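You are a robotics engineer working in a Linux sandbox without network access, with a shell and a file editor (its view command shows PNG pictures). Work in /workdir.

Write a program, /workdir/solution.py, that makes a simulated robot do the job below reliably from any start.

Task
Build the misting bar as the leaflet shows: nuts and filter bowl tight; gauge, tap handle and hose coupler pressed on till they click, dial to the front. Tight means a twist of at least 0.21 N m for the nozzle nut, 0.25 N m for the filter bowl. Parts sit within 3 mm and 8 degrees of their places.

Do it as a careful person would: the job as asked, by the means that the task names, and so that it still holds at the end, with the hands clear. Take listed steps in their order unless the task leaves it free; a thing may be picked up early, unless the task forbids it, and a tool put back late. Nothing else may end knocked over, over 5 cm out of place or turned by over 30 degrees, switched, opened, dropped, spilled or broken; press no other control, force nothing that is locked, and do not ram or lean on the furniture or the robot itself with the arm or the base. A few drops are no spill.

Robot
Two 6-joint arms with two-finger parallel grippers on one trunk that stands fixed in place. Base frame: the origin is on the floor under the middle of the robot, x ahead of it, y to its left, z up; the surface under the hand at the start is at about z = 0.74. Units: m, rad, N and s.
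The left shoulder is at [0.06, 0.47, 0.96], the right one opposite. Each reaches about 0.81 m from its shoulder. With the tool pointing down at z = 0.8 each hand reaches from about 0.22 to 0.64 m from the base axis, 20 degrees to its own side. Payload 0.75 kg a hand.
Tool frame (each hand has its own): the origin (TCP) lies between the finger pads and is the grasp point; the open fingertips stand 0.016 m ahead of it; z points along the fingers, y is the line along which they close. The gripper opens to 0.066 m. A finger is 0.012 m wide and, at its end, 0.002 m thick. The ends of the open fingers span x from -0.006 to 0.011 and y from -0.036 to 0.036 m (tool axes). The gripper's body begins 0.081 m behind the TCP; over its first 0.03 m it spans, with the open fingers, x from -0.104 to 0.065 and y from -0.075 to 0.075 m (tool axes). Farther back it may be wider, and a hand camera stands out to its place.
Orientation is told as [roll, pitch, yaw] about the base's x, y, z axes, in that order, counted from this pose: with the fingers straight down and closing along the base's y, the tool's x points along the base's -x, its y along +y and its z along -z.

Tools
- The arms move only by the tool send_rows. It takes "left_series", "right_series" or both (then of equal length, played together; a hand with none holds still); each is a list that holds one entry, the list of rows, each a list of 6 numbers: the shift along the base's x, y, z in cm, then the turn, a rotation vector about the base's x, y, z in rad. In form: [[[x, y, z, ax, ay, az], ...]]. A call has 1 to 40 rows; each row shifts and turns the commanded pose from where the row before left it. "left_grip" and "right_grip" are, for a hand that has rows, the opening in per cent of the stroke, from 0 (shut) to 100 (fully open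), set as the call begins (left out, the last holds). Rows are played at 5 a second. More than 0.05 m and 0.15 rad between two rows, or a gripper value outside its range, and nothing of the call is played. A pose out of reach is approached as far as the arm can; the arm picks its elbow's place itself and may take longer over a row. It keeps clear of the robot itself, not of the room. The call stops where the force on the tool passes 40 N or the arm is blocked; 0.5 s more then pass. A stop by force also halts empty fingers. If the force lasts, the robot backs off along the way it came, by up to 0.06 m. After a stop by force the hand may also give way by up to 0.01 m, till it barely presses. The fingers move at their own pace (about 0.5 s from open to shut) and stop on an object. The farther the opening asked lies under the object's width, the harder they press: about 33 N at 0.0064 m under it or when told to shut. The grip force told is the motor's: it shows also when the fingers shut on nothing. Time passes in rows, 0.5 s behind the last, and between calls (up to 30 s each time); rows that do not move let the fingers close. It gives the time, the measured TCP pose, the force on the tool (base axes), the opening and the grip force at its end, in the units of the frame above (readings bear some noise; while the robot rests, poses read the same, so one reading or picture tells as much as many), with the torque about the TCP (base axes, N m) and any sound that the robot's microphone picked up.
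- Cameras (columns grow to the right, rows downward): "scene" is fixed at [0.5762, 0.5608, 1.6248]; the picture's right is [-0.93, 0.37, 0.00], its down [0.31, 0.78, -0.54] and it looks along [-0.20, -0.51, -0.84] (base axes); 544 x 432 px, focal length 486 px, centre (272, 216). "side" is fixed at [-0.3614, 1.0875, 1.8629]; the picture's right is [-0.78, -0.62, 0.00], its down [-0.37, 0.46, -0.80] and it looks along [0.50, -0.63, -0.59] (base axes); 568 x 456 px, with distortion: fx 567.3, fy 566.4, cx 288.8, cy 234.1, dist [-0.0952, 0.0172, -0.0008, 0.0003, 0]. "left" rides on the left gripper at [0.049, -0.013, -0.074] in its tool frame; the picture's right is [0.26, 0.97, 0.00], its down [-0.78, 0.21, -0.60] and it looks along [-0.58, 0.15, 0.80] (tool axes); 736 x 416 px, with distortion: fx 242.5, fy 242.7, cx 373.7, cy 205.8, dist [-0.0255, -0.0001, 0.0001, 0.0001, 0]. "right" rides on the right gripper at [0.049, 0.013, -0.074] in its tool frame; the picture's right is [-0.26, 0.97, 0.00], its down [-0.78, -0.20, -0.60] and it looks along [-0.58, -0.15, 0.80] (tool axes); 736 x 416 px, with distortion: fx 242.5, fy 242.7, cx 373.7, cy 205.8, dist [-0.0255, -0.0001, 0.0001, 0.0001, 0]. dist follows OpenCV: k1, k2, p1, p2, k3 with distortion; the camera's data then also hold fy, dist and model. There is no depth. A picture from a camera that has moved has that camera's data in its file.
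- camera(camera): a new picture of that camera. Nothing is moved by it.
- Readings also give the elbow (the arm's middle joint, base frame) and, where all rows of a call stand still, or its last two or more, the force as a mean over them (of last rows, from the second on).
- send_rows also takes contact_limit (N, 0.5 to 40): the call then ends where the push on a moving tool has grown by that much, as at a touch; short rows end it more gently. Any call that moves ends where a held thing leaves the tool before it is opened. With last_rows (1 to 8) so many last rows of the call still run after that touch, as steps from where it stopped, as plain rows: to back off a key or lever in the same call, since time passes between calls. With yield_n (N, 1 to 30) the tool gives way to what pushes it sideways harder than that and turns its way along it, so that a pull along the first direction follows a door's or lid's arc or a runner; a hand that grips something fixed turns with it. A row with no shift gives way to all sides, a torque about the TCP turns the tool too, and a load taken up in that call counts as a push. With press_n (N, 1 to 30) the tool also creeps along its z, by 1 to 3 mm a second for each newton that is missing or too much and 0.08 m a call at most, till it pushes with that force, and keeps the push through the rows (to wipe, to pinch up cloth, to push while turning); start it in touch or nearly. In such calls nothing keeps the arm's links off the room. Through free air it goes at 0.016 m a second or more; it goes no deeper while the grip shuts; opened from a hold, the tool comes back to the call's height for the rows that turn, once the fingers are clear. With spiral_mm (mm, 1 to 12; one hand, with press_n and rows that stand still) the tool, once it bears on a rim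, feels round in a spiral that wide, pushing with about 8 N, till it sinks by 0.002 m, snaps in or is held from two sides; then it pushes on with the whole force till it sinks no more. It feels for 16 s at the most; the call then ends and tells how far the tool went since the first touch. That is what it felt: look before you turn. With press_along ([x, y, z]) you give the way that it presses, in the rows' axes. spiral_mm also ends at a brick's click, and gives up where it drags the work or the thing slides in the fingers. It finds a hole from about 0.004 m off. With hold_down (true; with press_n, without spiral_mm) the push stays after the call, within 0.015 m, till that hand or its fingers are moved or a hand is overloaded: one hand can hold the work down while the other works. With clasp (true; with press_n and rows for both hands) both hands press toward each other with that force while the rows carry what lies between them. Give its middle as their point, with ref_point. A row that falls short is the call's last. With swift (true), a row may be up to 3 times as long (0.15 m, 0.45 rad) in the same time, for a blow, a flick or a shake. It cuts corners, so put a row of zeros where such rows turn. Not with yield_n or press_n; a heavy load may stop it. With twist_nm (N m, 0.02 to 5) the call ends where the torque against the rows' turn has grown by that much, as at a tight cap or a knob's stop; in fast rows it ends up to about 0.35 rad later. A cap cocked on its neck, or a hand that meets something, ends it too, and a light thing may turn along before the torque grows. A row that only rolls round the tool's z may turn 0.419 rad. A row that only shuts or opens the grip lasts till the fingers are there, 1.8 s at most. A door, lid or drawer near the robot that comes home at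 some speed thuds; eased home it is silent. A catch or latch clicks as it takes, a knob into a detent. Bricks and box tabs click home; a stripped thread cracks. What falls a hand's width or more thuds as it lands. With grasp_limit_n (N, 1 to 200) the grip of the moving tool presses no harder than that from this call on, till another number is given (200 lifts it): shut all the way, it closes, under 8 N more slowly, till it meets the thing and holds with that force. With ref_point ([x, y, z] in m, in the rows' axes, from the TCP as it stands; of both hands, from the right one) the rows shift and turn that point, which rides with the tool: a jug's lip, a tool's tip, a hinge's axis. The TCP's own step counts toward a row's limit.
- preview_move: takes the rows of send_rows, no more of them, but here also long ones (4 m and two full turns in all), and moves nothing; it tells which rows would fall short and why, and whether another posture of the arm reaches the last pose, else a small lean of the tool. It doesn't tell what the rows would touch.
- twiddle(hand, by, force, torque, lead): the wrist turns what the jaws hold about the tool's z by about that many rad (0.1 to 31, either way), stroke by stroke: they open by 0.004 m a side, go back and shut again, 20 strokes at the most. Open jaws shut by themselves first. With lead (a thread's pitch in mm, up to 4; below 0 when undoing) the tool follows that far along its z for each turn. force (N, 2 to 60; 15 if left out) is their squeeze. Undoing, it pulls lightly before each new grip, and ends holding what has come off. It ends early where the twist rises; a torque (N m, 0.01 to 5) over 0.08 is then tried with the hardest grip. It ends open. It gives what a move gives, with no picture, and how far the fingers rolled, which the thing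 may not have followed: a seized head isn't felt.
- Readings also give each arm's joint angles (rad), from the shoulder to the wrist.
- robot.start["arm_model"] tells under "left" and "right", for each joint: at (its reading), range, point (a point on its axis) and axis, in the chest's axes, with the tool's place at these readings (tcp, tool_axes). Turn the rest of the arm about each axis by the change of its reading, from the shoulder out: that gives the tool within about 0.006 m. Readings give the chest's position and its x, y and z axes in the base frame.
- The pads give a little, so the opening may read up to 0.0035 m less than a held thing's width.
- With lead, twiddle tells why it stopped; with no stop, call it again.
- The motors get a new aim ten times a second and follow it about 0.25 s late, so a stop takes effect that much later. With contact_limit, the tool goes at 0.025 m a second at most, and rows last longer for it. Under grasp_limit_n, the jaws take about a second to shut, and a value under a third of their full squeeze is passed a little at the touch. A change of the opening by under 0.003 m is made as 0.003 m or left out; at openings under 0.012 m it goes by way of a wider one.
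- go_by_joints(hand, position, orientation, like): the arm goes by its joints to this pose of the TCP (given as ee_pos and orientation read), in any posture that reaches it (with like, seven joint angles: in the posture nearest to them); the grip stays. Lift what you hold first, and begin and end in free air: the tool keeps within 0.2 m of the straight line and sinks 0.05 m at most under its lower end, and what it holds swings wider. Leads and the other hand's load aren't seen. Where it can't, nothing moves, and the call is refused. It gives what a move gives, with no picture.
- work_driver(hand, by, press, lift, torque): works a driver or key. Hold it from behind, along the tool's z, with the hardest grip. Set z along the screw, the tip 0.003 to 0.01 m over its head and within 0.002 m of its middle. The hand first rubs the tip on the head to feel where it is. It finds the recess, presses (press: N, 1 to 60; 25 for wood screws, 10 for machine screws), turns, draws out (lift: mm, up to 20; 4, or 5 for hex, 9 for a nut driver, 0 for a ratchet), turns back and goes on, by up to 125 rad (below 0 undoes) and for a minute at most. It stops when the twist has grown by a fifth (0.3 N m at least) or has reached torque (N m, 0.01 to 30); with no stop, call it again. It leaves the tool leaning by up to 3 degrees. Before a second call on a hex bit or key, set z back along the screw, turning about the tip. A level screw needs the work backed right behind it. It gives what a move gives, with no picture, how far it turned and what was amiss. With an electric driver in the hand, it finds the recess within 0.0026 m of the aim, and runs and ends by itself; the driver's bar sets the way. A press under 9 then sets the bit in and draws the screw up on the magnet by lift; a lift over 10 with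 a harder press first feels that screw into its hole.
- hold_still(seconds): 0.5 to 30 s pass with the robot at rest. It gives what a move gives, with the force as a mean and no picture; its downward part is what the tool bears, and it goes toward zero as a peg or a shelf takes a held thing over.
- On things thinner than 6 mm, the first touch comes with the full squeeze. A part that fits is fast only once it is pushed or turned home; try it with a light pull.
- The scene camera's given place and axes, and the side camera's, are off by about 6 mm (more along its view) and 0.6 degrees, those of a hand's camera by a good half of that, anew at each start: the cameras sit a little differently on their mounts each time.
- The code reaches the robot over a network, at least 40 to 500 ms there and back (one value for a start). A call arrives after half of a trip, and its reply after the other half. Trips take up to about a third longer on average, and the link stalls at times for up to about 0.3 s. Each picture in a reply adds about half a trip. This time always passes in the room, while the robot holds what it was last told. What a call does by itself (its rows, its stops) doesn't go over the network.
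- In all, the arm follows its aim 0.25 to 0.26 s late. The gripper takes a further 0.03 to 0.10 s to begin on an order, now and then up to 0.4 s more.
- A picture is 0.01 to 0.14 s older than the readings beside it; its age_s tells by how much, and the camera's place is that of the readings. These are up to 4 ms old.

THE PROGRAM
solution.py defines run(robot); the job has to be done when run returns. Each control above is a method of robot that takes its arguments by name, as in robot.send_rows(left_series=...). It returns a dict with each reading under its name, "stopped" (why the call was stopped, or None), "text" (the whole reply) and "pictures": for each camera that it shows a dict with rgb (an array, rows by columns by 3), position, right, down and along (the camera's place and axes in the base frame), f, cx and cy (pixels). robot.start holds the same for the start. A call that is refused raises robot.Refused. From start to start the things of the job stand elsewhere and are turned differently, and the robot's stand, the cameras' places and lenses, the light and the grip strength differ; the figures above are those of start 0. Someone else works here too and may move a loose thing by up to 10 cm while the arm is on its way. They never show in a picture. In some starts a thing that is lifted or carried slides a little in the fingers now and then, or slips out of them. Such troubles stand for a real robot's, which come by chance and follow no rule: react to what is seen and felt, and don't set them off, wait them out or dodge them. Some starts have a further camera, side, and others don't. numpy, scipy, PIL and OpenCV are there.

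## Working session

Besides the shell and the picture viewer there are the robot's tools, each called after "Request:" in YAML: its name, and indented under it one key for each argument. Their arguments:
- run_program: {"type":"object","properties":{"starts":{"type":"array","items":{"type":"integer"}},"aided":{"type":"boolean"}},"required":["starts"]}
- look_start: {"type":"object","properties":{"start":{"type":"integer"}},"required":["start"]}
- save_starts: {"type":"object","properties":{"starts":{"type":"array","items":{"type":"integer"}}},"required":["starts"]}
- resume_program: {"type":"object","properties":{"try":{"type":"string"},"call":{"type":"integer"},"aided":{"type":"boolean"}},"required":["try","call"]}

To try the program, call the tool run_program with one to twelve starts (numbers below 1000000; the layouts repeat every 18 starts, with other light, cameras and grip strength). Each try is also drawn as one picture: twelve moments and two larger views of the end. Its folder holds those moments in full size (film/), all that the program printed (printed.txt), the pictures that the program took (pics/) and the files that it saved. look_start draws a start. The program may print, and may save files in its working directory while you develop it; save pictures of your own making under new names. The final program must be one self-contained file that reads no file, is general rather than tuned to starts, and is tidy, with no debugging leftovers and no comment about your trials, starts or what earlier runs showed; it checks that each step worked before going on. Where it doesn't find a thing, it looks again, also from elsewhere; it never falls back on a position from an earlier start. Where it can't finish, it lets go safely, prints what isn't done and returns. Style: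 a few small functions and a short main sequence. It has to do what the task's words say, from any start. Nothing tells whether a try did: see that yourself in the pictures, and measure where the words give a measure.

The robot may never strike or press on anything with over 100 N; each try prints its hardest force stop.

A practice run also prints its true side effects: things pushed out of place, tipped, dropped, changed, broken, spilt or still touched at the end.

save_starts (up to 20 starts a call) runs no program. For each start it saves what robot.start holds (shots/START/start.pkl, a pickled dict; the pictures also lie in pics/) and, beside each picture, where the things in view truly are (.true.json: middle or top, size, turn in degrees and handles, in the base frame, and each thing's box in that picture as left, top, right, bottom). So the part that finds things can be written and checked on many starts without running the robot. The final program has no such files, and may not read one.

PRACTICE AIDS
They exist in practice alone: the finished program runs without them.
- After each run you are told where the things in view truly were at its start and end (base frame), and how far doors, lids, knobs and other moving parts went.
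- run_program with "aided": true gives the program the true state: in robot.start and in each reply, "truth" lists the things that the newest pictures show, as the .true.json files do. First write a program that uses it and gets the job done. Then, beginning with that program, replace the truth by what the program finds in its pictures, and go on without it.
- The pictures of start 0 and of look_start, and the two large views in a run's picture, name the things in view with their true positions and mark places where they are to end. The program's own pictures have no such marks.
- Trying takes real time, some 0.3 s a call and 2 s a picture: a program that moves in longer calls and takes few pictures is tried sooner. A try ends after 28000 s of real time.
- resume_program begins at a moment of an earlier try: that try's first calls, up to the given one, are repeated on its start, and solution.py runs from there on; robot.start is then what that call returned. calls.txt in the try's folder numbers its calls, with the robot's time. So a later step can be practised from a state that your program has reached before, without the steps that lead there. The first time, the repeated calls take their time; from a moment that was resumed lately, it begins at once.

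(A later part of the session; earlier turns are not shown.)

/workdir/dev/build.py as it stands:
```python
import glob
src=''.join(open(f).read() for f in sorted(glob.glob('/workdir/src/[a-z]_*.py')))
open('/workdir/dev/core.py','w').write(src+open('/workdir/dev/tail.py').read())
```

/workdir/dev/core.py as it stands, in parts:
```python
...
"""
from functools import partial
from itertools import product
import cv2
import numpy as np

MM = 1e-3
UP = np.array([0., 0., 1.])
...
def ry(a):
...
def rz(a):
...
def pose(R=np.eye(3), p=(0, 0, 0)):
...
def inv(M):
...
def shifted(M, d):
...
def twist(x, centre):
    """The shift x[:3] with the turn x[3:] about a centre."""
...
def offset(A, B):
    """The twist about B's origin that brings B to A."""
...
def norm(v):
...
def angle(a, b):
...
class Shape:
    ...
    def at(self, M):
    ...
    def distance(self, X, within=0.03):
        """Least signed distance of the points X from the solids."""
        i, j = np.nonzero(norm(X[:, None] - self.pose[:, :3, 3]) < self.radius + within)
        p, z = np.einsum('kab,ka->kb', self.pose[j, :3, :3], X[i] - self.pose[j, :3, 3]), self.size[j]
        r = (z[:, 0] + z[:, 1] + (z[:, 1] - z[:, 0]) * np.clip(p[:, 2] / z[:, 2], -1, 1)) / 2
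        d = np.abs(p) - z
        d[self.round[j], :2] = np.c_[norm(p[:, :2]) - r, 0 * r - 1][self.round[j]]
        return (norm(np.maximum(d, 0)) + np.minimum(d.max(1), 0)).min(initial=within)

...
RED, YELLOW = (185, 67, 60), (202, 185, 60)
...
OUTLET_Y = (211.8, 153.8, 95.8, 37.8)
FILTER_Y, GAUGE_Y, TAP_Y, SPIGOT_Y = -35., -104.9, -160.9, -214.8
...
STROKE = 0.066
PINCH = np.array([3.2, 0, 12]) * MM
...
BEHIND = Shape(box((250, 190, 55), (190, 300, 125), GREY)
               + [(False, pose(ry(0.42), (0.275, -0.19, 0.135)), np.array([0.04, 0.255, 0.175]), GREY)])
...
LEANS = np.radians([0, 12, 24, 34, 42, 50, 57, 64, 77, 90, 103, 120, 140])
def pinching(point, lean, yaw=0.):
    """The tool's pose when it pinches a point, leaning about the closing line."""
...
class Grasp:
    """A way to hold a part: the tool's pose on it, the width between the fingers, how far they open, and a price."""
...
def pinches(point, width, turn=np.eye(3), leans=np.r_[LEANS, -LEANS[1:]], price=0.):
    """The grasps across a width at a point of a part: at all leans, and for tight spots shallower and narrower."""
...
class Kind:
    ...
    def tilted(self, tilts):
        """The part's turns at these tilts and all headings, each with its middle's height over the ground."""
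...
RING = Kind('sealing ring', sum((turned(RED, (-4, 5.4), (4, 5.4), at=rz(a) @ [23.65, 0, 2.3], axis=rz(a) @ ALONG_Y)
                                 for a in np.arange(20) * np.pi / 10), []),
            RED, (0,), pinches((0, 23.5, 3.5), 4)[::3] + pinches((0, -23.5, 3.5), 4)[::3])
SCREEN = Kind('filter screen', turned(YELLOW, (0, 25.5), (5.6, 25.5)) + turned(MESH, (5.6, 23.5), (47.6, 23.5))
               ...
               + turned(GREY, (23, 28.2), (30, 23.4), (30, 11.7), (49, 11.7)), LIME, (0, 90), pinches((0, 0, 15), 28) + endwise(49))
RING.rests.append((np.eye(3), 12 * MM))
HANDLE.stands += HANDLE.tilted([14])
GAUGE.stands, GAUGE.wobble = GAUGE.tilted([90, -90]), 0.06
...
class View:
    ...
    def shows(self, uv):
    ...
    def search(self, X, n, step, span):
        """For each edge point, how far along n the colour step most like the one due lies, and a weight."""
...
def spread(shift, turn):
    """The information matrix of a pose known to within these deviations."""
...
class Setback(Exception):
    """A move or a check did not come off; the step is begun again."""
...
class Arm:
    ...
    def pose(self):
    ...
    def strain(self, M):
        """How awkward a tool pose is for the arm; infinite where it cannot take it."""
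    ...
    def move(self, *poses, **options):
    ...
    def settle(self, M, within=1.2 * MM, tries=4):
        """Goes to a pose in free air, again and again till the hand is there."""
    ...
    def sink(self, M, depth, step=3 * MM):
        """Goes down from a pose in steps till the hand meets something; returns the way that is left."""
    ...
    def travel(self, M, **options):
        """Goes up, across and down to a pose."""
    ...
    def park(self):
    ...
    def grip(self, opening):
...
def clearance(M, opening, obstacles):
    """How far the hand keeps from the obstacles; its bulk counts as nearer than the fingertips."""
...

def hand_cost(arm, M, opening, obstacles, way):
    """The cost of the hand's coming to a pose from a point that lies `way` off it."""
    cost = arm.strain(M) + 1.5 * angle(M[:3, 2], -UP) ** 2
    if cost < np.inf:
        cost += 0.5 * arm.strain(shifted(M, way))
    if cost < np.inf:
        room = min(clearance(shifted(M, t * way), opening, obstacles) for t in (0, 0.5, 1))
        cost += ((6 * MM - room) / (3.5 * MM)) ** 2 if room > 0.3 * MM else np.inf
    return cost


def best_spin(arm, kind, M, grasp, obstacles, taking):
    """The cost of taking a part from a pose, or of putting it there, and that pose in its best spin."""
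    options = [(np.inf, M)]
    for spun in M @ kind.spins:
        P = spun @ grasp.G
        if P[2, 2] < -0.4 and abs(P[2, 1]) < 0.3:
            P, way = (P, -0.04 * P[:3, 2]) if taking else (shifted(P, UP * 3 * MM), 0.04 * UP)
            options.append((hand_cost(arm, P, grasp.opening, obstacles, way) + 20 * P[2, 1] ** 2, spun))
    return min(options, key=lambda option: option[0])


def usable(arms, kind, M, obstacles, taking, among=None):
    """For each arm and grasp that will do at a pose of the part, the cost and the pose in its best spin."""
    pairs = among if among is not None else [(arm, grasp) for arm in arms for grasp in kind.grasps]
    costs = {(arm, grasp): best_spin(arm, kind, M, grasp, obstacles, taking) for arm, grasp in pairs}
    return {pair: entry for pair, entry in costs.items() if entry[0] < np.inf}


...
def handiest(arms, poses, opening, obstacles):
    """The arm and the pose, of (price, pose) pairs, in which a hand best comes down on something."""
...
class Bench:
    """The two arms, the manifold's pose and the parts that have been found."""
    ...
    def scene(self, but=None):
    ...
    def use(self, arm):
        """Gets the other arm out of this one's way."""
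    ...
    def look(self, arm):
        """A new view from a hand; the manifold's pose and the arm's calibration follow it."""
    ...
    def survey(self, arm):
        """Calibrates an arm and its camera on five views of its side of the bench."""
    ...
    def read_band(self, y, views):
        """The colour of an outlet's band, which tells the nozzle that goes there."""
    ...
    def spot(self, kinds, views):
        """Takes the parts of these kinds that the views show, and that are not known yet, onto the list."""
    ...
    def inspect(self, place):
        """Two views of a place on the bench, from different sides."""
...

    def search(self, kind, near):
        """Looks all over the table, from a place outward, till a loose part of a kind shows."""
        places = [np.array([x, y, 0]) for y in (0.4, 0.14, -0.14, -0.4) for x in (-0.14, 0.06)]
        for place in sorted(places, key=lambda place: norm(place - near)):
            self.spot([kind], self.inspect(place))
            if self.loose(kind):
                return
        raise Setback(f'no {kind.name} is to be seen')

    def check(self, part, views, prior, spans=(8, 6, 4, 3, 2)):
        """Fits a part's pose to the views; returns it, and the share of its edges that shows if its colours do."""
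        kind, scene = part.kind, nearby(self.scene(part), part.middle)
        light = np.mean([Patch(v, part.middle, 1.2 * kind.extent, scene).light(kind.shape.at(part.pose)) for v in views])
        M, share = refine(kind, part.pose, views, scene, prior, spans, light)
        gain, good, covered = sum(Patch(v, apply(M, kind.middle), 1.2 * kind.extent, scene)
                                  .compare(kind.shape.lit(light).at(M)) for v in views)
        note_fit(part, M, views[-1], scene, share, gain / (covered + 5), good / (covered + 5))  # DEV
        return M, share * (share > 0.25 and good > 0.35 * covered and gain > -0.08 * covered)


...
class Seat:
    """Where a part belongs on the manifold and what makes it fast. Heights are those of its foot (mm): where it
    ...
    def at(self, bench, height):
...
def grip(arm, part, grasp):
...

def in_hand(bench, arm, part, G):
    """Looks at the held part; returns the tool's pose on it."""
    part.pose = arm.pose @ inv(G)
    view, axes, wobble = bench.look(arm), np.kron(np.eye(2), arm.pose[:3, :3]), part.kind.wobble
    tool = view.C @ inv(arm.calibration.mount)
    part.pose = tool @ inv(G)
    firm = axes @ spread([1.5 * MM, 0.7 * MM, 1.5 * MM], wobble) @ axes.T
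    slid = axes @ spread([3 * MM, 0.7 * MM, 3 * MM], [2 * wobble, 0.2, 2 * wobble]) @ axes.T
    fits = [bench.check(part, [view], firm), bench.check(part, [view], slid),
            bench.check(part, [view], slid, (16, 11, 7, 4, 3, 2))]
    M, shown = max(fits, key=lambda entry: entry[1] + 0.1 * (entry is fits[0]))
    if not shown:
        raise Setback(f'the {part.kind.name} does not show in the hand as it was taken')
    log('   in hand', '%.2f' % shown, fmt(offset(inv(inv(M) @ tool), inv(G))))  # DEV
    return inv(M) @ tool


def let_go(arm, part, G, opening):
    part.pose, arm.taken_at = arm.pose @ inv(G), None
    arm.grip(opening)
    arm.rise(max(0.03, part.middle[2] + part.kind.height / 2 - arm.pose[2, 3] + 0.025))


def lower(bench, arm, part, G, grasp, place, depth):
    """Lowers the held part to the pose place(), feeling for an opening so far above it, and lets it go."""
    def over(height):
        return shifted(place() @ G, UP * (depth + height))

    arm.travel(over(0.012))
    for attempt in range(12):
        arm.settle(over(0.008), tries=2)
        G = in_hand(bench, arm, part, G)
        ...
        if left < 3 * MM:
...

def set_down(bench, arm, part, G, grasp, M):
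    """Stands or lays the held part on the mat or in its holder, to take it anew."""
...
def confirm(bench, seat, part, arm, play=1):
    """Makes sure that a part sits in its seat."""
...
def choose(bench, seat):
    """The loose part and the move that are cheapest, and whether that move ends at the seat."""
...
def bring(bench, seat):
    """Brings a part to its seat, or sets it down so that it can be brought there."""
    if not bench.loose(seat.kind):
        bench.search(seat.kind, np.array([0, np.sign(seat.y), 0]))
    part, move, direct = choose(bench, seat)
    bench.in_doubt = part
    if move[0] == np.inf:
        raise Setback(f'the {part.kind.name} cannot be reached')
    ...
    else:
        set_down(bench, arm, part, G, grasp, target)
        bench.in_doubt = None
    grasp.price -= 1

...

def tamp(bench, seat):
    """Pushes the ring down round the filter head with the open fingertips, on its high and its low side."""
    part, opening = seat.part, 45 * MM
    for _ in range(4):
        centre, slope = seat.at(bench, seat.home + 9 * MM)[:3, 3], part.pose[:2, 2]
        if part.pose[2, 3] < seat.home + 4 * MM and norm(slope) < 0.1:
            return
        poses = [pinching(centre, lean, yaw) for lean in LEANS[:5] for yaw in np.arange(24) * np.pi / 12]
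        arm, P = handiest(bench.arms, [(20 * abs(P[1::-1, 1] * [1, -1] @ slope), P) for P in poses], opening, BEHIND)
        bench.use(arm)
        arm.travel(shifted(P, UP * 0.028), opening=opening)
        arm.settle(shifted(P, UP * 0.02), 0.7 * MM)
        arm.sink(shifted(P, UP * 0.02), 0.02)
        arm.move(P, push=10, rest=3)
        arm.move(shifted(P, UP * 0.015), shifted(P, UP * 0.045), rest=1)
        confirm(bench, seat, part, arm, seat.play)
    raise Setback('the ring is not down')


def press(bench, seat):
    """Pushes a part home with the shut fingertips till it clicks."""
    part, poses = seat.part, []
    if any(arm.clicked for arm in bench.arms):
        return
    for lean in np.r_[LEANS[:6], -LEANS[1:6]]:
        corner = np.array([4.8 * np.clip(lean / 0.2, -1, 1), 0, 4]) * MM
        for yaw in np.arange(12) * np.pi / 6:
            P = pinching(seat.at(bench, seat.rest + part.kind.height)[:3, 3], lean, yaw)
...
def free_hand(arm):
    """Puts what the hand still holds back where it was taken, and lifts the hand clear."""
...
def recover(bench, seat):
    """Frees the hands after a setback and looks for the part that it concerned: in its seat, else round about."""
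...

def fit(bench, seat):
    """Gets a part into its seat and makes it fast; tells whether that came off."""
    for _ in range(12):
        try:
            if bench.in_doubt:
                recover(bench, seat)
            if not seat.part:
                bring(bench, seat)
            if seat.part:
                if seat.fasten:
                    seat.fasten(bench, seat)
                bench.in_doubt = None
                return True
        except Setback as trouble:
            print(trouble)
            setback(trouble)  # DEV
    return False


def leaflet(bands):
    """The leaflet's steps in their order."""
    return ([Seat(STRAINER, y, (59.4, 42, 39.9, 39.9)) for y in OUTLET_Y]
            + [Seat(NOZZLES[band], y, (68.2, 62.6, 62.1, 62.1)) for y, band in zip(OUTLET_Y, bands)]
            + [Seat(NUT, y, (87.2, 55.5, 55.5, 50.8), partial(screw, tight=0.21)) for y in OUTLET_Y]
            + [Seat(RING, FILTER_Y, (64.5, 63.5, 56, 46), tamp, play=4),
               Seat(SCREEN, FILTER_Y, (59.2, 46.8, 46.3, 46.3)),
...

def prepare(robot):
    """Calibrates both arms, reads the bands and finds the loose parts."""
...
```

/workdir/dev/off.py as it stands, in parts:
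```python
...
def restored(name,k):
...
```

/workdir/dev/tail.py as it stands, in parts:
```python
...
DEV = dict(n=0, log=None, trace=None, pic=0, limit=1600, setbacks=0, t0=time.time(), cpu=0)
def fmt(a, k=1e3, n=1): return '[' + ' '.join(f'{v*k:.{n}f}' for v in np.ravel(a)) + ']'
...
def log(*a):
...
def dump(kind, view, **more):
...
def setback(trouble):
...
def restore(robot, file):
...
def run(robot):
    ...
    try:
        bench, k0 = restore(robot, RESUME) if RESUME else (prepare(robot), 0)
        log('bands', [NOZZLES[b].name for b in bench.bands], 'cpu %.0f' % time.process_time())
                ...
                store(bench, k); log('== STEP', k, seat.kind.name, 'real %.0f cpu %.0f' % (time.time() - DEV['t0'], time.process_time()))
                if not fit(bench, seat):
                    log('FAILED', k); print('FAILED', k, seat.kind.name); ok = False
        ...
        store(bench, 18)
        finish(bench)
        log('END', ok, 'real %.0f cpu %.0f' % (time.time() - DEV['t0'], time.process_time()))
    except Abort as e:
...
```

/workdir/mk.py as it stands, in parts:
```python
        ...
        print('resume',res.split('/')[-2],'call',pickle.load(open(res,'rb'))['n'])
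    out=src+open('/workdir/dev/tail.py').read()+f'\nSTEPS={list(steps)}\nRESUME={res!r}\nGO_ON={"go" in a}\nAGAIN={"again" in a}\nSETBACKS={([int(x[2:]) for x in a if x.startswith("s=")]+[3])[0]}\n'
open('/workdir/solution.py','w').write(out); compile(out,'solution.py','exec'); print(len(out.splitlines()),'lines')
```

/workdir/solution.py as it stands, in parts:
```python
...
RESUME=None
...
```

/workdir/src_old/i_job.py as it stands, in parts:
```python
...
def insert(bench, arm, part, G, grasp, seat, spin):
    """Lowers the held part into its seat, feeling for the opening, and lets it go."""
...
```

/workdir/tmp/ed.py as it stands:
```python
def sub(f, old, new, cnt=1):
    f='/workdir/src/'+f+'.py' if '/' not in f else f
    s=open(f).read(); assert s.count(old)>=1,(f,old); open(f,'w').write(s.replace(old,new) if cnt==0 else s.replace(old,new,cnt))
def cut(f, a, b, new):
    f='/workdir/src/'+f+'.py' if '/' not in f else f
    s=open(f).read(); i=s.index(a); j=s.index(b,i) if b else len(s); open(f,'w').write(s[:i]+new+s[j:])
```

View /workdir/tmp/a.png

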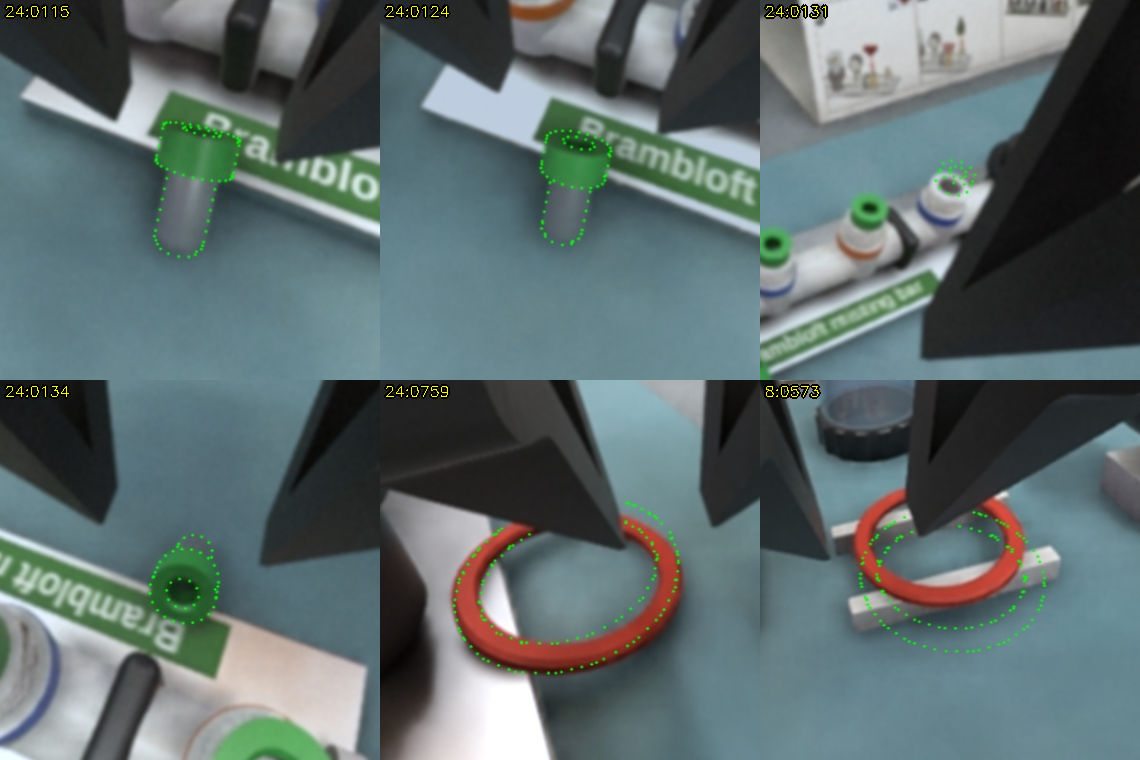

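```bash
cd /workdir/tmp; python - <<'E'
from ed import *
# closed fingers
cut('g_plan',"def hand_cost(","def best_spin",'''def hand_cost(arm, M, opening, obstacles, way, width=None):
    """The cost of the hand's coming to a pose from a point that lies `way` off it, and closing to a width there."""
    cost = arm.strain(M) + 1.5 * angle(M[:3, 2], -UP) ** 2
    if cost < np.inf:
        cost += 0.5 * arm.strain(shifted(M, way))
    if cost < np.inf:
        stages = [(shifted(M, t * way), opening) for t in (0, 0.5, 1)] + [(M, width)] * (width is not None)
        room = min(clearance(*stage, obstacles) for stage in stages)
        cost += ((6 * MM - room) / (3.5 * MM)) ** 2 if room > 0.3 * MM else np.inf
    return cost


''')
sub('g_plan',"""            options.append((hand_cost(arm, P, grasp.opening, obstacles, way) + 20 * P[2, 1] ** 2, spun))""",
"""            cost = hand_cost(arm, P, grasp.opening, obstacles, way, grasp.width)
            options.append((cost + 20 * P[2, 1] ** 2, spun))""")
# ring
sub('b_parts',"""            RED, (0,), pinches((0, 23.5, 3.5), 4)[::3] + pinches((0, -23.5, 3.5), 4)[::3])""",
"""            RED, (0, 12, 30), sum((pinches((0, y, z), 4, price=z - 4)[::3] for y in (-23.5, 23.5) for z in (4, 5.3)), []))""")
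sub('b_parts',"RING.rests.append((np.eye(3), 12 * MM))","RING.rests.append((np.eye(3), 12 * MM))\nRING.stands = RING.tilted([0])")
# acceptance
sub('h_bench',"return M, share * (share > 0.25 and good > 0.35 * covered and gain > -0.08 * covered)",
"gain, good = gain / (covered + 5), good / (covered + 5)\n        return M, share * (share > max(0.3 - gain / 2, 0.12) and good > 0.35 and gain > -0.2)")
sub('h_bench',"""    def search(self, kind, near):
        \"\"\"Looks all over the table, from a place outward, till a loose part of a kind shows.\"\"\"
        places = [np.array([x, y, 0]) for y in (0.4, 0.14, -0.14, -0.4) for x in (-0.14, 0.06)]
        for place in sorted(places, key=lambda place: norm(place - near)):
            self.spot([kind], self.inspect(place))
            if self.loose(kind):
                return
        raise Setback(f'no {kind.name} is to be seen')
""","""    def search(self, kind, near, count=1):
        \"\"\"Looks all over the table, from a place outward, till so many loose parts of a kind are known.\"\"\"
        places = [np.array([x, y, 0]) for y in (0.4, 0.14, -0.14, -0.4) for x in (-0.14, 0.06)]
        for place in sorted(places, key=lambda place: norm(place - near)):
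            if len(self.loose(kind)) < count:
                self.spot([kind], self.inspect(place))
""")
sub('i_job',"""    if not bench.loose(seat.kind):
        bench.search(seat.kind, np.array([0, np.sign(seat.y), 0]))
""","""    bench.search(seat.kind, np.array([0, np.sign(seat.y), 0]))
    if not bench.loose(seat.kind):
        raise Setback(f'no {seat.kind.name} is to be seen')
""")
cut('i_job',"def in_hand(","def let_go(",'''def in_hand(bench, arm, part, G):
    """Looks at the held part, which may have slid or turned between the fingers; returns the tool's pose on it."""
    def fitted(prior, x=0, z=0, turn=0):
        part.pose = tool @ twist(np.array([x, 0, z, 0, turn, 0]), PINCH) @ inv(G)
        return bench.check(part, [view], axes @ prior @ axes.T)

    part.pose, wobble = arm.pose @ inv(G), part.kind.wobble
    view = bench.look(arm)
    tool = view.C @ inv(arm.calibration.mount)
    axes, loose = np.kron(np.eye(2), tool[:3, :3]), spread([3 * MM, 0.7 * MM, 3 * MM], [2 * wobble, 0.2, 2 * wobble])
    fits = [fitted(spread([1.5 * MM, 0.7 * MM, 1.5 * MM], wobble)), fitted(loose)]
    if max(shown for _, shown in fits) < 0.45:
        fits += [fitted(loose, *start) for start in product((0, -5 * MM, 5 * MM), (0, -5 * MM, 5 * MM), (0, -0.4, 0.4))]
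    M, shown = max(fits, key=lambda fit: fit[1] + 0.1 * (fit is fits[0]))
    if not shown:
        raise Setback(f'the {part.kind.name} does not show in the hand as it was taken')
    log('   in hand', '%.2f' % shown, fmt(offset(inv(inv(M) @ tool), inv(G))))  # DEV
    part.pose = M
    return inv(M) @ tool


''')
cut('i_job',"def lower(","def set_down(",'''def respun(bench, arm, part, G, grasp, M):
    """The tool's pose on the held part, taken in the spin in which the arm can best put it at M."""
    held = Grasp(G, grasp.width / MM, (grasp.opening - grasp.width) / MM, 0)
    cost, spun = best_spin(arm, part.kind, M, held, bench.scene(part) + BEHIND, False)
    if cost == np.inf:
        raise Setback(f'the {part.kind.name} has turned in the hand')
    return inv(M) @ spun @ G


def lower(bench, arm, part, G, grasp, place, depth):
    """Lowers the held part to the pose place(), feeling for an opening so far above it, and lets it go."""
    def over(height):
        return shifted(place() @ G, UP * (depth + height))

    arm.travel(over(0.012))
    for attempt in range(12):
        arm.settle(over(0.008), tries=2)
        G, before = in_hand(bench, arm, part, G), G
        if arm.strain(over(-depth)) == np.inf or norm(offset(G, before)[3:]) > 0.2:
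            G = respun(bench, arm, part, G, grasp, place())
            arm.travel(over(0.012))
            continue
        top = shifted(over(3 * MM), rz(2.4 * attempt) @ [0.6 * MM * np.sqrt(max(attempt - 1, 0)), 0, 0])
        arm.settle(top, 0.7 * MM)
        left = arm.sink(top, depth + 3 * MM)
        log('   sunk, left', fmt(left))  # DEV
        if left < 3 * MM:
            return let_go(arm, part, G, grasp.opening)
        arm.move(top)
    raise Setback(f'the {part.kind.name} does not go in')


''')
cut('i_job',"def tamp(","def press(",'''def tamp(bench, seat):
    """Centres a ring that hangs on the filter head and pushes it down, with a fingertip on its high and its low side."""
    part = seat.part
    for _ in range(4):
        centre, slope = seat.at(bench, seat.home + 9 * MM)[:3, 3], part.pose[:2, 2]
        if part.pose[2, 3] < seat.home + 4 * MM and norm(slope) < 0.1:
            return
        poses = [pinching(centre, lean, yaw) for lean in LEANS[:5] for yaw in np.arange(24) * np.pi / 12]
        prices = [20 * abs(P[1::-1, 1] * [1, -1] @ slope) for P in poses]
        arm, P = handiest(bench.arms, list(zip(prices, poses)), STROKE, BEHIND)
        above = shifted(P, UP * 0.017)
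        bench.use(arm)
        arm.travel(shifted(P, UP * 0.028), opening=STROKE)
        arm.settle(shifted(P, -UP * 1.5 * MM), 0.7 * MM)
        arm.grip(51.5 * MM)
        arm.grip(58 * MM)
        arm.move(above)
        arm.grip(45 * MM)
        arm.settle(above, 0.7 * MM)
        arm.sink(above, 0.017)
        arm.move(P, push=10, rest=3)
        arm.move(shifted(P, UP * 0.015), shifted(P, UP * 0.045), rest=1)
        confirm(bench, seat, part, arm, seat.play)
    raise Setback('the ring is not down')


''')
sub('i_job',"Seat(RING, FILTER_Y, (64.5, 63.5, 56, 46)","Seat(RING, FILTER_Y, (64.5, 64.3, 56, 46)")
cut('i_job',"def prepare(",None,'''def prepare(bench):
    """Calibrates both arms, reads the bands and finds the loose parts; returns the steps."""
    views = bench.survey(bench.arms[1]) + bench.survey(bench.arms[0])
    [dump('survey', v, share=v.share) for v in views]  # DEV
    bench.bands = [bench.read_band(y, views) for y in OUTLET_Y]
    steps = leaflet(bench.bands)
    needed = Counter(seat.kind for seat in steps)
    for _ in range(2):
        bench.spot(needed, views)
    for kind, seat in {seat.kind: seat for seat in steps}.items():
        bench.search(kind, np.array([0, np.sign(seat.y), 0]), needed[kind])
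    return steps


def finish(bench):
    """Gets both hands empty and clear."""
    for arm in bench.arms:
        if not arm.parked:
            free_hand(arm)
            arm.park()
    return True


def run(robot):
    bench = Bench(robot)
    steps = persist(partial(prepare, bench), 3)
    while steps and persist(partial(fit, bench, steps[0]), 14):
        steps.pop(0)
    persist(partial(finish, bench), 3)
    if steps == []:
        print('The misting bar is built.')
    else:
        print('Not done: ' + (', '.join(seat.kind.name for seat in steps) if steps else 'the whole job'))
''')
cut('i_job',"def fit(","def leaflet(",'''def fit(bench, seat):
    """Works on a part; tells whether it is then in its seat and fast."""
    if bench.in_doubt:
        recover(bench, seat)
    if not seat.part:
        bring(bench, seat)
    if seat.part and seat.fasten:
        seat.fasten(bench, seat)
    bench.in_doubt = None
    return seat.part is not None


def persist(action, tries):
    """Repeats an action through setbacks till it gives a result; None if it does not."""
    for _ in range(tries):
        try:
            result = action()
            if result:
                return result
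        except Setback as trouble:
            print(trouble)
            setback(trouble)  # DEV


''')
sub('i_job',"""        set_down(bench, arm, part, G, grasp, target)
        bench.in_doubt = None
""","""        set_down(bench, arm, part, G, grasp, target)
""")
sub('a_base',"from functools import partial","from collections import Counter\nfrom functools import partial")
T='/workdir/dev/tail.py'
sub(T,"bench, k0 = restore(robot, RESUME) if RESUME else (prepare(robot), 0)","bench, k0 = restore(robot, RESUME) if RESUME else (Bench(robot), 0)\n        if not RESUME: persist(partial(prepare, bench), 3)")
sub(T,"if not fit(bench, seat):","if not persist(partial(fit, bench, seat), 14):")
sub(T,"        finish(bench)\n","        persist(partial(finish, bench), 3)\n")
E
cd ..; python mk.py dev "[12]" s=6; python - <<'E'
import sys; sys.path.insert(0,'/workdir/dev')
from off import *
b=restored('027_24',12); seat=leaflet(b.bands)[12]; t=time.time()
p,m,d=choose(b,seat); print(m[0],m[1].hand,m[2].price,d,time.time()-t)
for M in (pose(p=(-.1,-.1,.0004)), pose(ry(.17),(.051,-.047,.0045)),pose(ry(-.17),(-.051,-.047,.0045)),pose(p=(.08,.1,.0004))):
    p.pose=M; t=time.time(); p,m,d=choose(b,seat); print(m[0],m[1].hand if m[0]<99 else None,m[2].price if m[0]<99 else None,d,time.time()-t)
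E
```

```text
1783 lines
0.14366721822746348 right 0 True 14.147034406661987
3.1375696409337372 right 0 True 11.121179819107056
6.077433616105725 right 1.2999999999999998 True 3.9027862548828125
1.1906365354706354 right 0 True 12.11773133277893
inf None None True 11.601533889770508
```

```bash
cd /workdir; python - <<'E' 2>&1 | head -30
import sys; sys.path.insert(0,'/workdir/dev')
from off import *
import cProfile,pstats
b=restored('027_24',12); seat=leaflet(b.bands)[12]; t=time.time()
cProfile.run('choose(b,seat)','/tmp/prof')
pstats.Stats('/tmp/prof').sort_stats('cumtime').print_stats(14)
E
```

```text
Sat Dec 26 07:20:20 2026    /tmp/prof

         1978092 function calls (1971940 primitive calls) in 13.806 seconds

   Ordered by: cumulative time
   List reduced from 91 to 14 due to restriction <14>

   ncalls  tottime  percall  cumtime  percall filename:lineno(function)
        1    0.000    0.000   13.806   13.806 {built-in method builtins.exec}
        1    0.000    0.000   13.806   13.806 <string>:1(<module>)
        1    0.000    0.000   13.806   13.806 /workdir/dev/core.py:1439(choose)
        2    0.001    0.001   13.805    6.902 /workdir/dev/core.py:1082(usable)
      238    0.030    0.000   13.804    0.058 /workdir/dev/core.py:1070(best_spin)
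     3792    0.024    0.000   13.763    0.004 /workdir/dev/core.py:1058(hand_cost)
7930/1778    0.007    0.000   12.668    0.007 {built-in method builtins.min}
     7690    0.007    0.000   12.662    0.002 /workdir/dev/core.py:1065(<genexpr>)
     6152    0.039    0.000   12.656    0.002 /workdir/dev/core.py:1051(clearance)
    12304    4.472    0.000   12.432    0.001 /workdir/dev/core.py:149(distance)
    60694    0.047    0.000    6.716    0.000 /workdir/dev/core.py:72(norm)
    93854    5.094    0.000    5.094    0.000 {method 'reduce' of 'numpy.ufunc' objects}
     5392    0.045    0.000    0.972    0.000 /workdir/dev/core.py:925(strain)
```

```bash
cd /workdir/tmp; python - <<'E'
from ed import *
sub('a_base',"""        i, j = np.nonzero(norm(X[:, None] - self.pose[:, :3, 3]) < self.radius + within)
""","""        i, j = np.nonzero(cdist(X, self.pose[:, :3, 3]) < self.radius + within)
""")
sub('a_base',"import numpy as np\n","import numpy as np\nfrom scipy.spatial.distance import cdist\n")
cut('g_plan',"def hand_cost(","def usable",'''def hand_cost(arm, M, opening, obstacles, way, width=None, limit=np.inf):
    """The cost of the hand's coming to a pose from `way` off it and closing to a width; past a limit only in part."""
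    cost = arm.strain(M) + 1.5 * angle(M[:3, 2], -UP) ** 2
    if cost < limit:
        cost += 0.5 * arm.strain(shifted(M, way))
    if cost < limit:
        stages = [(shifted(M, t * way), opening) for t in (0, 0.5, 1)] + [(M, width)] * (width is not None)
        room = min(clearance(*stage, obstacles) for stage in stages)
        cost += ((6 * MM - room) / (3.5 * MM)) ** 2 if room > 0.3 * MM else np.inf
    return cost


def best_spin(arm, kind, M, grasp, obstacles, taking):
    """The cost of taking a part from a pose, or of putting it there, and that pose in its best spin."""
    best = np.inf, M
    for spun in M @ kind.spins:
        P = spun @ grasp.G
        if P[2, 2] < -0.4 and abs(P[2, 1]) < 0.3:
            P, way = (P, -0.04 * P[:3, 2]) if taking else (shifted(P, UP * 3 * MM), 0.04 * UP)
            cost = hand_cost(arm, P, grasp.opening, obstacles, way, grasp.width, best[0]) + 20 * P[2, 1] ** 2
            best = (cost, spun) if cost < best[0] else best
    return best


''')
sub('b_parts',"for z in (4, 5.3))","for z in (4, 5.3, 6.6))")
E
cd ..; python mk.py dev "[12]" s=6; python - <<'E'
import sys; sys.path.insert(0,'/workdir/dev')
from off import *
b=restored('027_24',12); seat=leaflet(b.bands)[12]; t=time.time()
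p,m,d=choose(b,seat); print(m[0],m[1].hand,m[2].price,d,time.time()-t)
for M in (pose(p=(-.1,-.1,.0004)), pose(ry(.17),(.051,-.047,.0045)),pose(ry(-.17),(-.051,-.047,.0045)),pose(p=(.08,.1,.0004)),pose(p=(.08,-.1,.0004)),pose(p=(.08,0,.0004))):
    p.pose=M; t=time.time(); p,m,d=choose(b,seat); print(m[0],m[1].hand if m[0]<99 else None,m[2].price if m[0]<99 else None,d,time.time()-t)
E
```

```text
1784 lines
0.14366721822746348 right 0 True 3.7613916397094727
3.1375696409337372 right 0 True 4.891521692276001
5.304166164168159 right 2.5999999999999996 True 2.0399892330169678
1.1906365354706354 right 0 True 4.56523060798645
inf None None True 3.7614121437072754
4.281602727328281 right 1.2999999999999998 True 2.7022008895874023
inf None None True 3.8309507369995117
```

Request:
run_program:
  starts: [8,24,29,30,1,3,5,7]

```text
start 8: the program ran to its end; ended at 169 s after 55 calls; force stops 0; side effects: none; picture: runs/028_start8/film.png
truly, at the start (base frame, m): misting manifold middle [0.495, 0.07, 0.78], turned -90.0 degrees; tip strainer middle [0.328, 0.378, 0.756], turned 70.0 degrees; misting nozzle middle [0.437, 0.459, 0.76], turned 144.0 degrees; tip strainer middle [0.402, 0.385, 0.762], turned -56.0 degrees; misting nozzle middle [0.501, 0.388, 0.76], turned 144.0 degrees; tip strainer middle [0.305, 0.387, 0.762], turned 101.0 degrees; misting nozzle middle [0.425, 0.504, 0.76], turned -97.0 degrees; tip strainer middle [0.308, 0.462, 0.762], turned 58.0 degrees; misting nozzle middle [0.59, 0.38, 0.76], turned -4.0 degrees; sealing ring middle [0.465, -0.23, 0.759], turned -90.0 degrees; filter screen middle [0.573, -0.353, 0.775], turned -91.0 degrees; nozzle nut middle [0.315, 0.509, 0.761], turned 109.0 degrees; nozzle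 nut middle [0.499, 0.468, 0.761], turned -148.0 degrees; nozzle nut middle [0.405, 0.301, 0.761], turned 1.0 degrees; nozzle nut middle [0.55, 0.472, 0.761], turned -90.0 degrees; filter bowl middle [0.555, -0.23, 0.776], turned -90.0 degrees
truly, at the end (base frame, m): misting manifold middle [0.495, 0.07, 0.78], turned -90.0 degrees; tip strainer middle [0.328, 0.378, 0.756], turned 70.0 degrees; misting nozzle middle [0.437, 0.459, 0.76], turned 144.0 degrees; tip strainer middle [0.402, 0.385, 0.762], turned -56.0 degrees; misting nozzle middle [0.501, 0.388, 0.76], turned 144.0 degrees; tip strainer middle [0.305, 0.387, 0.762], turned 101.0 degrees; misting nozzle middle [0.425, 0.504, 0.76], turned -97.0 degrees; tip strainer middle [0.308, 0.462, 0.762], turned 58.0 degrees; misting nozzle middle [0.59, 0.38, 0.76], turned -4.0 degrees; sealing ring middle [0.495, 0.035, 0.796], turned -52.0 degrees; filter screen middle [0.573, -0.353, 0.775], turned -91.0 degrees; nozzle nut middle [0.315, 0.509, 0.761], turned 109.0 degrees; nozzle nut middle [0.499, 0.468, 0.761], turned -148.0 degrees; nozzle nut middle [0.405, 0.301, 0.761], turned 1.0 degrees; nozzle nut middle [0.55, 0.472, 0.761], turned -90.0 degrees; filter bowl middle [0.555, -0.23, 0.776], turned -90.0 degrees

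start 24: the program ran to its end; ended at 132 s after 44 calls; force stops 0; side effects: none; picture: runs/028_start24/film.png
truly, at the start (base frame, m): misting manifold middle [0.495, -0.03, 0.78], turned -90.0 degrees; tip strainer middle [0.325, 0.332, 0.762], turned 145.0 degrees; misting nozzle middle [0.315, 0.394, 0.76], turned -162.0 degrees; tip strainer middle [0.395, 0.218, 0.756], turned -45.0 degrees; misting nozzle middle [0.582, 0.257, 0.76], turned 30.0 degrees; tip strainer middle [0.363, 0.225, 0.762], turned 171.0 degrees; misting nozzle middle [0.434, 0.405, 0.76], turned -99.0 degrees; tip strainer middle [0.306, 0.233, 0.762], turned 100.0 degrees; misting nozzle middle [0.565, 0.209, 0.76], turned 174.0 degrees; sealing ring middle [0.465, -0.33, 0.759], turned -90.0 degrees; filter screen middle [0.505, -0.41, 0.775], turned 175.0 degrees; nozzle nut middle [0.399, 0.355, 0.761], turned 14.0 degrees; nozzle nut middle [0.509, 0.368, 0.761], turned -158.0 degrees; nozzle nut middle [0.343, 0.284, 0.761], turned -81.0 degrees; nozzle nut middle [0.588, 0.383, 0.761], turned 60.0 degrees; filter bowl middle [0.555, -0.33, 0.776], turned -90.0 degrees
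truly, at the end (base frame, m): misting manifold middle [0.495, -0.03, 0.78], turned -90.0 degrees; tip strainer middle [0.325, 0.332, 0.762], turned 145.0 degrees; misting nozzle middle [0.315, 0.394, 0.76], turned -162.0 degrees; tip strainer middle [0.395, 0.218, 0.756], turned -45.0 degrees; misting nozzle middle [0.582, 0.257, 0.76], turned 30.0 degrees; tip strainer middle [0.363, 0.225, 0.762], turned 171.0 degrees; misting nozzle middle [0.434, 0.405, 0.76], turned -99.0 degrees; tip strainer middle [0.306, 0.233, 0.762], turned 100.0 degrees; misting nozzle middle [0.565, 0.209, 0.76], turned 175.0 degrees; sealing ring middle [0.495, -0.064, 0.796], turned -59.0 degrees; filter screen middle [0.505, -0.41, 0.775], turned 175.0 degrees; nozzle nut middle [0.399, 0.355, 0.761], turned 14.0 degrees; nozzle nut middle [0.509, 0.368, 0.761], turned -158.0 degrees; nozzle nut middle [0.343, 0.284, 0.761], turned -81.0 degrees; nozzle nut middle [0.588, 0.383, 0.761], turned 60.0 degrees; filter bowl middle [0.555, -0.33, 0.776], turned -90.0 degrees

start 29: the program ran to its end; ended at 153 s after 68 calls; force stops 0; side effects: none; picture: runs/028_start29/film.png
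truly, at the start (base frame, m): misting manifold middle [0.495, 0.02, 0.78], turned -90.0 degrees; tip strainer middle [0.533, 0.429, 0.762], turned -46.0 degrees; misting nozzle middle [0.564, 0.397, 0.756], turned 0.0 degrees; tip strainer middle [0.493, 0.338, 0.76], turned 172.0 degrees; misting nozzle middle [0.427, 0.443, 0.76], turned 175.0 degrees; tip strainer middle [0.579, 0.331, 0.762], turned 108.0 degrees; misting nozzle middle [0.486, 0.419, 0.76], turned 135.0 degrees; tip strainer middle [0.578, 0.266, 0.762], turned 79.0 degrees; misting nozzle middle [0.532, 0.338, 0.759], turned -97.0 degrees; sealing ring middle [0.465, -0.28, 0.759], turned -90.0 degrees; filter screen middle [0.545, -0.454, 0.753], turned 180.0 degrees; nozzle nut middle [0.302, 0.253, 0.761], turned 77.0 degrees; nozzle nut middle [0.317, 0.346, 0.761], turned 8.0 degrees; nozzle nut middle [0.318, 0.405, 0.761], turned 96.0 degrees; nozzle nut middle [0.375, 0.436, 0.761], turned -176.0 degrees; filter bowl middle [0.31, -0.254, 0.776], turned 138.0 degrees
truly, at the end (base frame, m): misting manifold middle [0.495, 0.02, 0.78], turned -90.0 degrees; tip strainer middle [0.533, 0.429, 0.762], turned -46.0 degrees; misting nozzle middle [0.564, 0.397, 0.756], turned 0.0 degrees; tip strainer middle [0.494, 0.337, 0.76], turned 172.0 degrees; misting nozzle middle [0.427, 0.443, 0.76], turned 175.0 degrees; tip strainer middle [0.579, 0.331, 0.762], turned 108.0 degrees; misting nozzle middle [0.486, 0.419, 0.76], turned 135.0 degrees; tip strainer middle [0.578, 0.266, 0.762], turned 79.0 degrees; misting nozzle middle [0.532, 0.338, 0.759], turned -97.0 degrees; sealing ring middle [0.494, -0.015, 0.796], turned -46.0 degrees; filter screen middle [0.545, -0.454, 0.753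], turned 180.0 degrees; nozzle nut middle [0.302, 0.253, 0.761], turned 77.0 degrees; nozzle nut middle [0.317, 0.346, 0.761], turned 8.0 degrees; nozzle nut middle [0.318, 0.405, 0.761], turned 96.0 degrees; nozzle nut middle [0.375, 0.436, 0.761], turned -176.0 degrees; filter bowl middle [0.31, -0.254, 0.776], turned 138.0 degrees

start 30: the program ran to its end; ended at 126 s after 47 calls; force stops 0; side effects: none; picture: runs/028_start30/film.png
truly, at the start (base frame, m): misting manifold middle [0.495, -0.08, 0.78], turned -90.0 degrees; tip strainer middle [0.41, 0.353, 0.762], turned 176.0 degrees; misting nozzle middle [0.426, 0.3, 0.756], turned -169.0 degrees; tip strainer middle [0.594, 0.183, 0.762], turned -65.0 degrees; misting nozzle middle [0.503, 0.288, 0.76], turned 99.0 degrees; tip strainer middle [0.386, 0.237, 0.762], turned -1.0 degrees; misting nozzle middle [0.312, 0.264, 0.76], turned 38.0 degrees; tip strainer middle [0.55, 0.205, 0.765], turned -90.0 degrees; misting nozzle middle [0.37, 0.291, 0.76], turned -63.0 degrees; sealing ring middle [0.465, -0.38, 0.759], turned -90.0 degrees; filter screen middle [0.538, -0.504, 0.775], turned 43.0 degrees; nozzle nut middle [0.555, 0.326, 0.761], turned -59.0 degrees; nozzle nut middle [0.599, 0.268, 0.761], turned 35.0 degrees; nozzle nut middle [0.369, 0.159, 0.761], turned -103.0 degrees; nozzle nut middle [0.302, 0.312, 0.761], turned -159.0 degrees; filter bowl middle [0.323, -0.432, 0.776], turned -41.0 degrees
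truly, at the end (base frame, m): misting manifold middle [0.495, -0.08, 0.78], turned -90.0 degrees; tip strainer middle [0.41, 0.353, 0.762], turned 176.0 degrees; misting nozzle middle [0.426, 0.3, 0.756], turned -169.0 degrees; tip strainer middle [0.594, 0.183, 0.762], turned -65.0 degrees; misting nozzle middle [0.503, 0.288, 0.76], turned 99.0 degrees; tip strainer middle [0.386, 0.237, 0.762], turned -1.0 degrees; misting nozzle middle [0.312, 0.264, 0.76], turned 38.0 degrees; tip strainer middle [0.55, 0.205, 0.765], turned -90.0 degrees; misting nozzle middle [0.37, 0.291, 0.76], turned -63.0 degrees; sealing ring middle [0.495, -0.115, 0.796], turned -14.0 degrees; filter screen middle [0.538, -0.504, 0.775], turned 43.0 degrees; nozzle nut middle [0.555, 0.326, 0.761], turned -58.0 degrees; nozzle nut middle [0.599, 0.268, 0.761], turned 35.0 degrees; nozzle nut middle [0.369, 0.159, 0.761], turned -103.0 degrees; nozzle nut middle [0.302, 0.312, 0.761], turned -159.0 degrees; filter bowl middle [0.323, -0.432, 0.776], turned -41.0 degrees

start 1: the program ran to its end; ended at 143 s after 48 calls; force stops 0; side effects: none; picture: runs/028_start1/film.png
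truly, at the start (base frame, m): misting manifold middle [0.498, -0.022, 0.78], turned -90.0 degrees; tip strainer middle [0.354, 0.294, 0.762], turned -147.0 degrees; misting nozzle middle [0.472, 0.288, 0.76], turned -99.0 degrees; tip strainer middle [0.597, 0.305, 0.762], turned 137.0 degrees; misting nozzle middle [0.411, 0.23, 0.76], turned 1.0 degrees; tip strainer middle [0.326, 0.353, 0.762], turned 107.0 degrees; misting nozzle middle [0.513, 0.297, 0.76], turned -49.0 degrees; tip strainer middle [0.594, 0.234, 0.762], turned -72.0 degrees; misting nozzle middle [0.45, 0.389, 0.76], turned 113.0 degrees; sealing ring middle [0.471, -0.322, 0.759], turned -90.0 degrees; filter screen middle [0.571, -0.504, 0.767], turned -98.0 degrees; nozzle nut middle [0.333, 0.4, 0.761], turned -59.0 degrees; nozzle nut middle [0.303, 0.291, 0.761], turned -110.0 degrees; nozzle nut middle [0.501, 0.375, 0.761], turned -172.0 degrees; nozzle nut middle [0.583, 0.385, 0.761], turned -30.0 degrees; filter bowl middle [0.59, -0.34, 0.776], turned 79.0 degrees
truly, at the end (base frame, m): misting manifold middle [0.498, -0.022, 0.78], turned -90.0 degrees; tip strainer middle [0.354, 0.294, 0.762], turned -147.0 degrees; misting nozzle middle [0.472, 0.288, 0.76], turned -99.0 degrees; tip strainer middle [0.597, 0.305, 0.762], turned 137.0 degrees; misting nozzle middle [0.411, 0.23, 0.76], turned 1.0 degrees; tip strainer middle [0.326, 0.353, 0.762], turned 107.0 degrees; misting nozzle middle [0.513, 0.297, 0.76], turned -49.0 degrees; tip strainer middle [0.594, 0.234, 0.762], turned -72.0 degrees; misting nozzle middle [0.45, 0.389, 0.76], turned 113.0 degrees; sealing ring middle [0.5, -0.056, 0.796], turned -78.0 degrees; filter screen middle [0.571, -0.504, 0.767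], turned -98.0 degrees; nozzle nut middle [0.333, 0.4, 0.761], turned -59.0 degrees; nozzle nut middle [0.303, 0.291, 0.761], turned -110.0 degrees; nozzle nut middle [0.501, 0.375, 0.761], turned -172.0 degrees; nozzle nut middle [0.583, 0.385, 0.761], turned -30.0 degrees; filter bowl middle [0.59, -0.34, 0.776], turned 79.0 degrees

start 3: the program ran to its end; ended at 145 s after 49 calls; force stops 0; side effects: none; picture: runs/028_start3/film.png
truly, at the start (base frame, m): misting manifold middle [0.545, -0.03, 0.78], turned -90.0 degrees; tip strainer middle [0.404, 0.221, 0.762], turned 38.0 degrees; misting nozzle middle [0.403, 0.279, 0.759], turned -51.0 degrees; tip strainer middle [0.373, 0.344, 0.762], turned -154.0 degrees; misting nozzle middle [0.463, 0.216, 0.76], turned 15.0 degrees; tip strainer middle [0.497, 0.293, 0.762], turned -52.0 degrees; misting nozzle middle [0.645, 0.241, 0.76], turned 137.0 degrees; tip strainer middle [0.64, 0.382, 0.762], turned 82.0 degrees; misting nozzle middle [0.626, 0.333, 0.76], turned 125.0 degrees; sealing ring middle [0.515, -0.33, 0.759], turned -90.0 degrees; filter screen middle [0.514, -0.516, 0.767], turned 108.0 degrees; nozzle nut middle [0.42, 0.372, 0.761], turned -90.0 degrees; nozzle nut middle [0.359, 0.273, 0.761], turned -171.0 degrees; nozzle nut middle [0.54, 0.372, 0.761], turned -90.0 degrees; nozzle nut middle [0.472, 0.355, 0.761], turned -68.0 degrees; filter bowl middle [0.641, -0.303, 0.776], turned 168.0 degrees
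truly, at the end (base frame, m): misting manifold middle [0.545, -0.03, 0.78], turned -90.0 degrees; tip strainer middle [0.404, 0.221, 0.762], turned 38.0 degrees; misting nozzle middle [0.403, 0.279, 0.759], turned -51.0 degrees; tip strainer middle [0.373, 0.344, 0.762], turned -154.0 degrees; misting nozzle middle [0.463, 0.216, 0.76], turned 15.0 degrees; tip strainer middle [0.497, 0.293, 0.762], turned -52.0 degrees; misting nozzle middle [0.645, 0.241, 0.76], turned 137.0 degrees; tip strainer middle [0.64, 0.382, 0.762], turned 82.0 degrees; misting nozzle middle [0.626, 0.333, 0.76], turned 125.0 degrees; sealing ring middle [0.545, -0.066, 0.796], turned -46.0 degrees; filter screen middle [0.514, -0.516, 0.767], turned 108.0 degrees; nozzle nut middle [0.42, 0.372, 0.761], turned -90.0 degrees; nozzle nut middle [0.359, 0.273, 0.761], turned -171.0 degrees; nozzle nut middle [0.54, 0.372, 0.761], turned -90.0 degrees; nozzle nut middle [0.472, 0.355, 0.761], turned -68.0 degrees; filter bowl middle [0.641, -0.303, 0.776], turned 168.0 degrees

start 5: the program ran to its end; ended at 134 s after 49 calls; force stops 0; side effects: none; picture: runs/028_start5/film.png
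truly, at the start (base frame, m): misting manifold middle [0.445, 0.02, 0.78], turned -90.0 degrees; tip strainer middle [0.531, 0.357, 0.762], turned 106.0 degrees; misting nozzle middle [0.264, 0.417, 0.76], turned 94.0 degrees; tip strainer middle [0.46, 0.413, 0.762], turned 178.0 degrees; misting nozzle middle [0.286, 0.272, 0.76], turned 85.0 degrees; tip strainer middle [0.44, 0.305, 0.765], turned -90.0 degrees; misting nozzle middle [0.279, 0.334, 0.76], turned -73.0 degrees; tip strainer middle [0.5, 0.305, 0.765], turned -90.0 degrees; misting nozzle middle [0.527, 0.399, 0.76], turned -139.0 degrees; sealing ring middle [0.415, -0.28, 0.759], turned -90.0 degrees; filter screen middle [0.446, -0.46, 0.767], turned -138.0 degrees; nozzle nut middle [0.332, 0.272, 0.761], turned 127.0 degrees; nozzle nut middle [0.319, 0.396, 0.761], turned 129.0 degrees; nozzle nut middle [0.463, 0.457, 0.761], turned 60.0 degrees; nozzle nut middle [0.535, 0.444, 0.761], turned -72.0 degrees; filter bowl middle [0.527, -0.237, 0.776], turned -84.0 degrees
truly, at the end (base frame, m): misting manifold middle [0.445, 0.02, 0.78], turned -90.0 degrees; tip strainer middle [0.531, 0.357, 0.762], turned 106.0 degrees; misting nozzle middle [0.264, 0.417, 0.76], turned 94.0 degrees; tip strainer middle [0.46, 0.413, 0.762], turned 178.0 degrees; misting nozzle middle [0.286, 0.272, 0.76], turned 85.0 degrees; tip strainer middle [0.44, 0.305, 0.765], turned -90.0 degrees; misting nozzle middle [0.279, 0.334, 0.76], turned -73.0 degrees; tip strainer middle [0.5, 0.305, 0.765], turned -90.0 degrees; misting nozzle middle [0.527, 0.399, 0.76], turned -139.0 degrees; sealing ring middle [0.445, -0.014, 0.796], turned -61.0 degrees; filter screen middle [0.446, -0.46, 0.767],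 turned -138.0 degrees; nozzle nut middle [0.332, 0.272, 0.761], turned 127.0 degrees; nozzle nut middle [0.319, 0.396, 0.761], turned 129.0 degrees; nozzle nut middle [0.463, 0.457, 0.761], turned 60.0 degrees; nozzle nut middle [0.535, 0.444, 0.761], turned -72.0 degrees; filter bowl middle [0.527, -0.237, 0.776], turned -84.0 degrees

start 7: the program ran to its end; ended at 135 s after 47 calls; force stops 0; side effects: none; picture: runs/028_start7/film.png
truly, at the start (base frame, m): misting manifold middle [0.495, 0.02, 0.78], turned -90.0 degrees; tip strainer middle [0.48, 0.401, 0.762], turned -153.0 degrees; misting nozzle middle [0.321, 0.253, 0.76], turned -92.0 degrees; tip strainer middle [0.321, 0.458, 0.762], turned 46.0 degrees; misting nozzle middle [0.49, 0.362, 0.764], turned -90.0 degrees; tip strainer middle [0.312, 0.314, 0.762], turned -33.0 degrees; misting nozzle middle [0.533, 0.391, 0.76], turned -148.0 degrees; tip strainer middle [0.599, 0.311, 0.762], turned -69.0 degrees; misting nozzle middle [0.6, 0.364, 0.76], turned -5.0 degrees; sealing ring middle [0.465, -0.28, 0.759], turned -90.0 degrees; filter screen middle [0.473, -0.414, 0.775], turned -78.0 degrees; nozzle nut middle [0.374, 0.391, 0.761], turned 56.0 degrees; nozzle nut middle [0.43, 0.422, 0.761], turned -90.0 degrees; nozzle nut middle [0.364, 0.444, 0.761], turned -5.0 degrees; nozzle nut middle [0.554, 0.447, 0.761], turned 77.0 degrees; filter bowl middle [0.555, -0.28, 0.776], turned -90.0 degrees
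truly, at the end (base frame, m): misting manifold middle [0.495, 0.02, 0.78], turned -90.0 degrees; tip strainer middle [0.48, 0.401, 0.762], turned -153.0 degrees; misting nozzle middle [0.321, 0.253, 0.76], turned -92.0 degrees; tip strainer middle [0.321, 0.458, 0.762], turned 46.0 degrees; misting nozzle middle [0.49, 0.362, 0.764], turned -90.0 degrees; tip strainer middle [0.312, 0.314, 0.762], turned -33.0 degrees; misting nozzle middle [0.533, 0.391, 0.76], turned -148.0 degrees; tip strainer middle [0.599, 0.311, 0.762], turned -69.0 degrees; misting nozzle middle [0.6, 0.364, 0.76], turned -5.0 degrees; sealing ring middle [0.494, -0.015, 0.796], turned -39.0 degrees; filter screen middle [0.473, -0.414, 0.775], turned -78.0 degrees; nozzle nut middle [0.374, 0.391, 0.761], turned 56.0 degrees; nozzle nut middle [0.43, 0.422, 0.761], turned -90.0 degrees; nozzle nut middle [0.364, 0.444, 0.761], turned -5.0 degrees; nozzle nut middle [0.554, 0.447, 0.761], turned 77.0 degrees; filter bowl middle [0.555, -0.28, 0.776], turned -90.0 degrees
```

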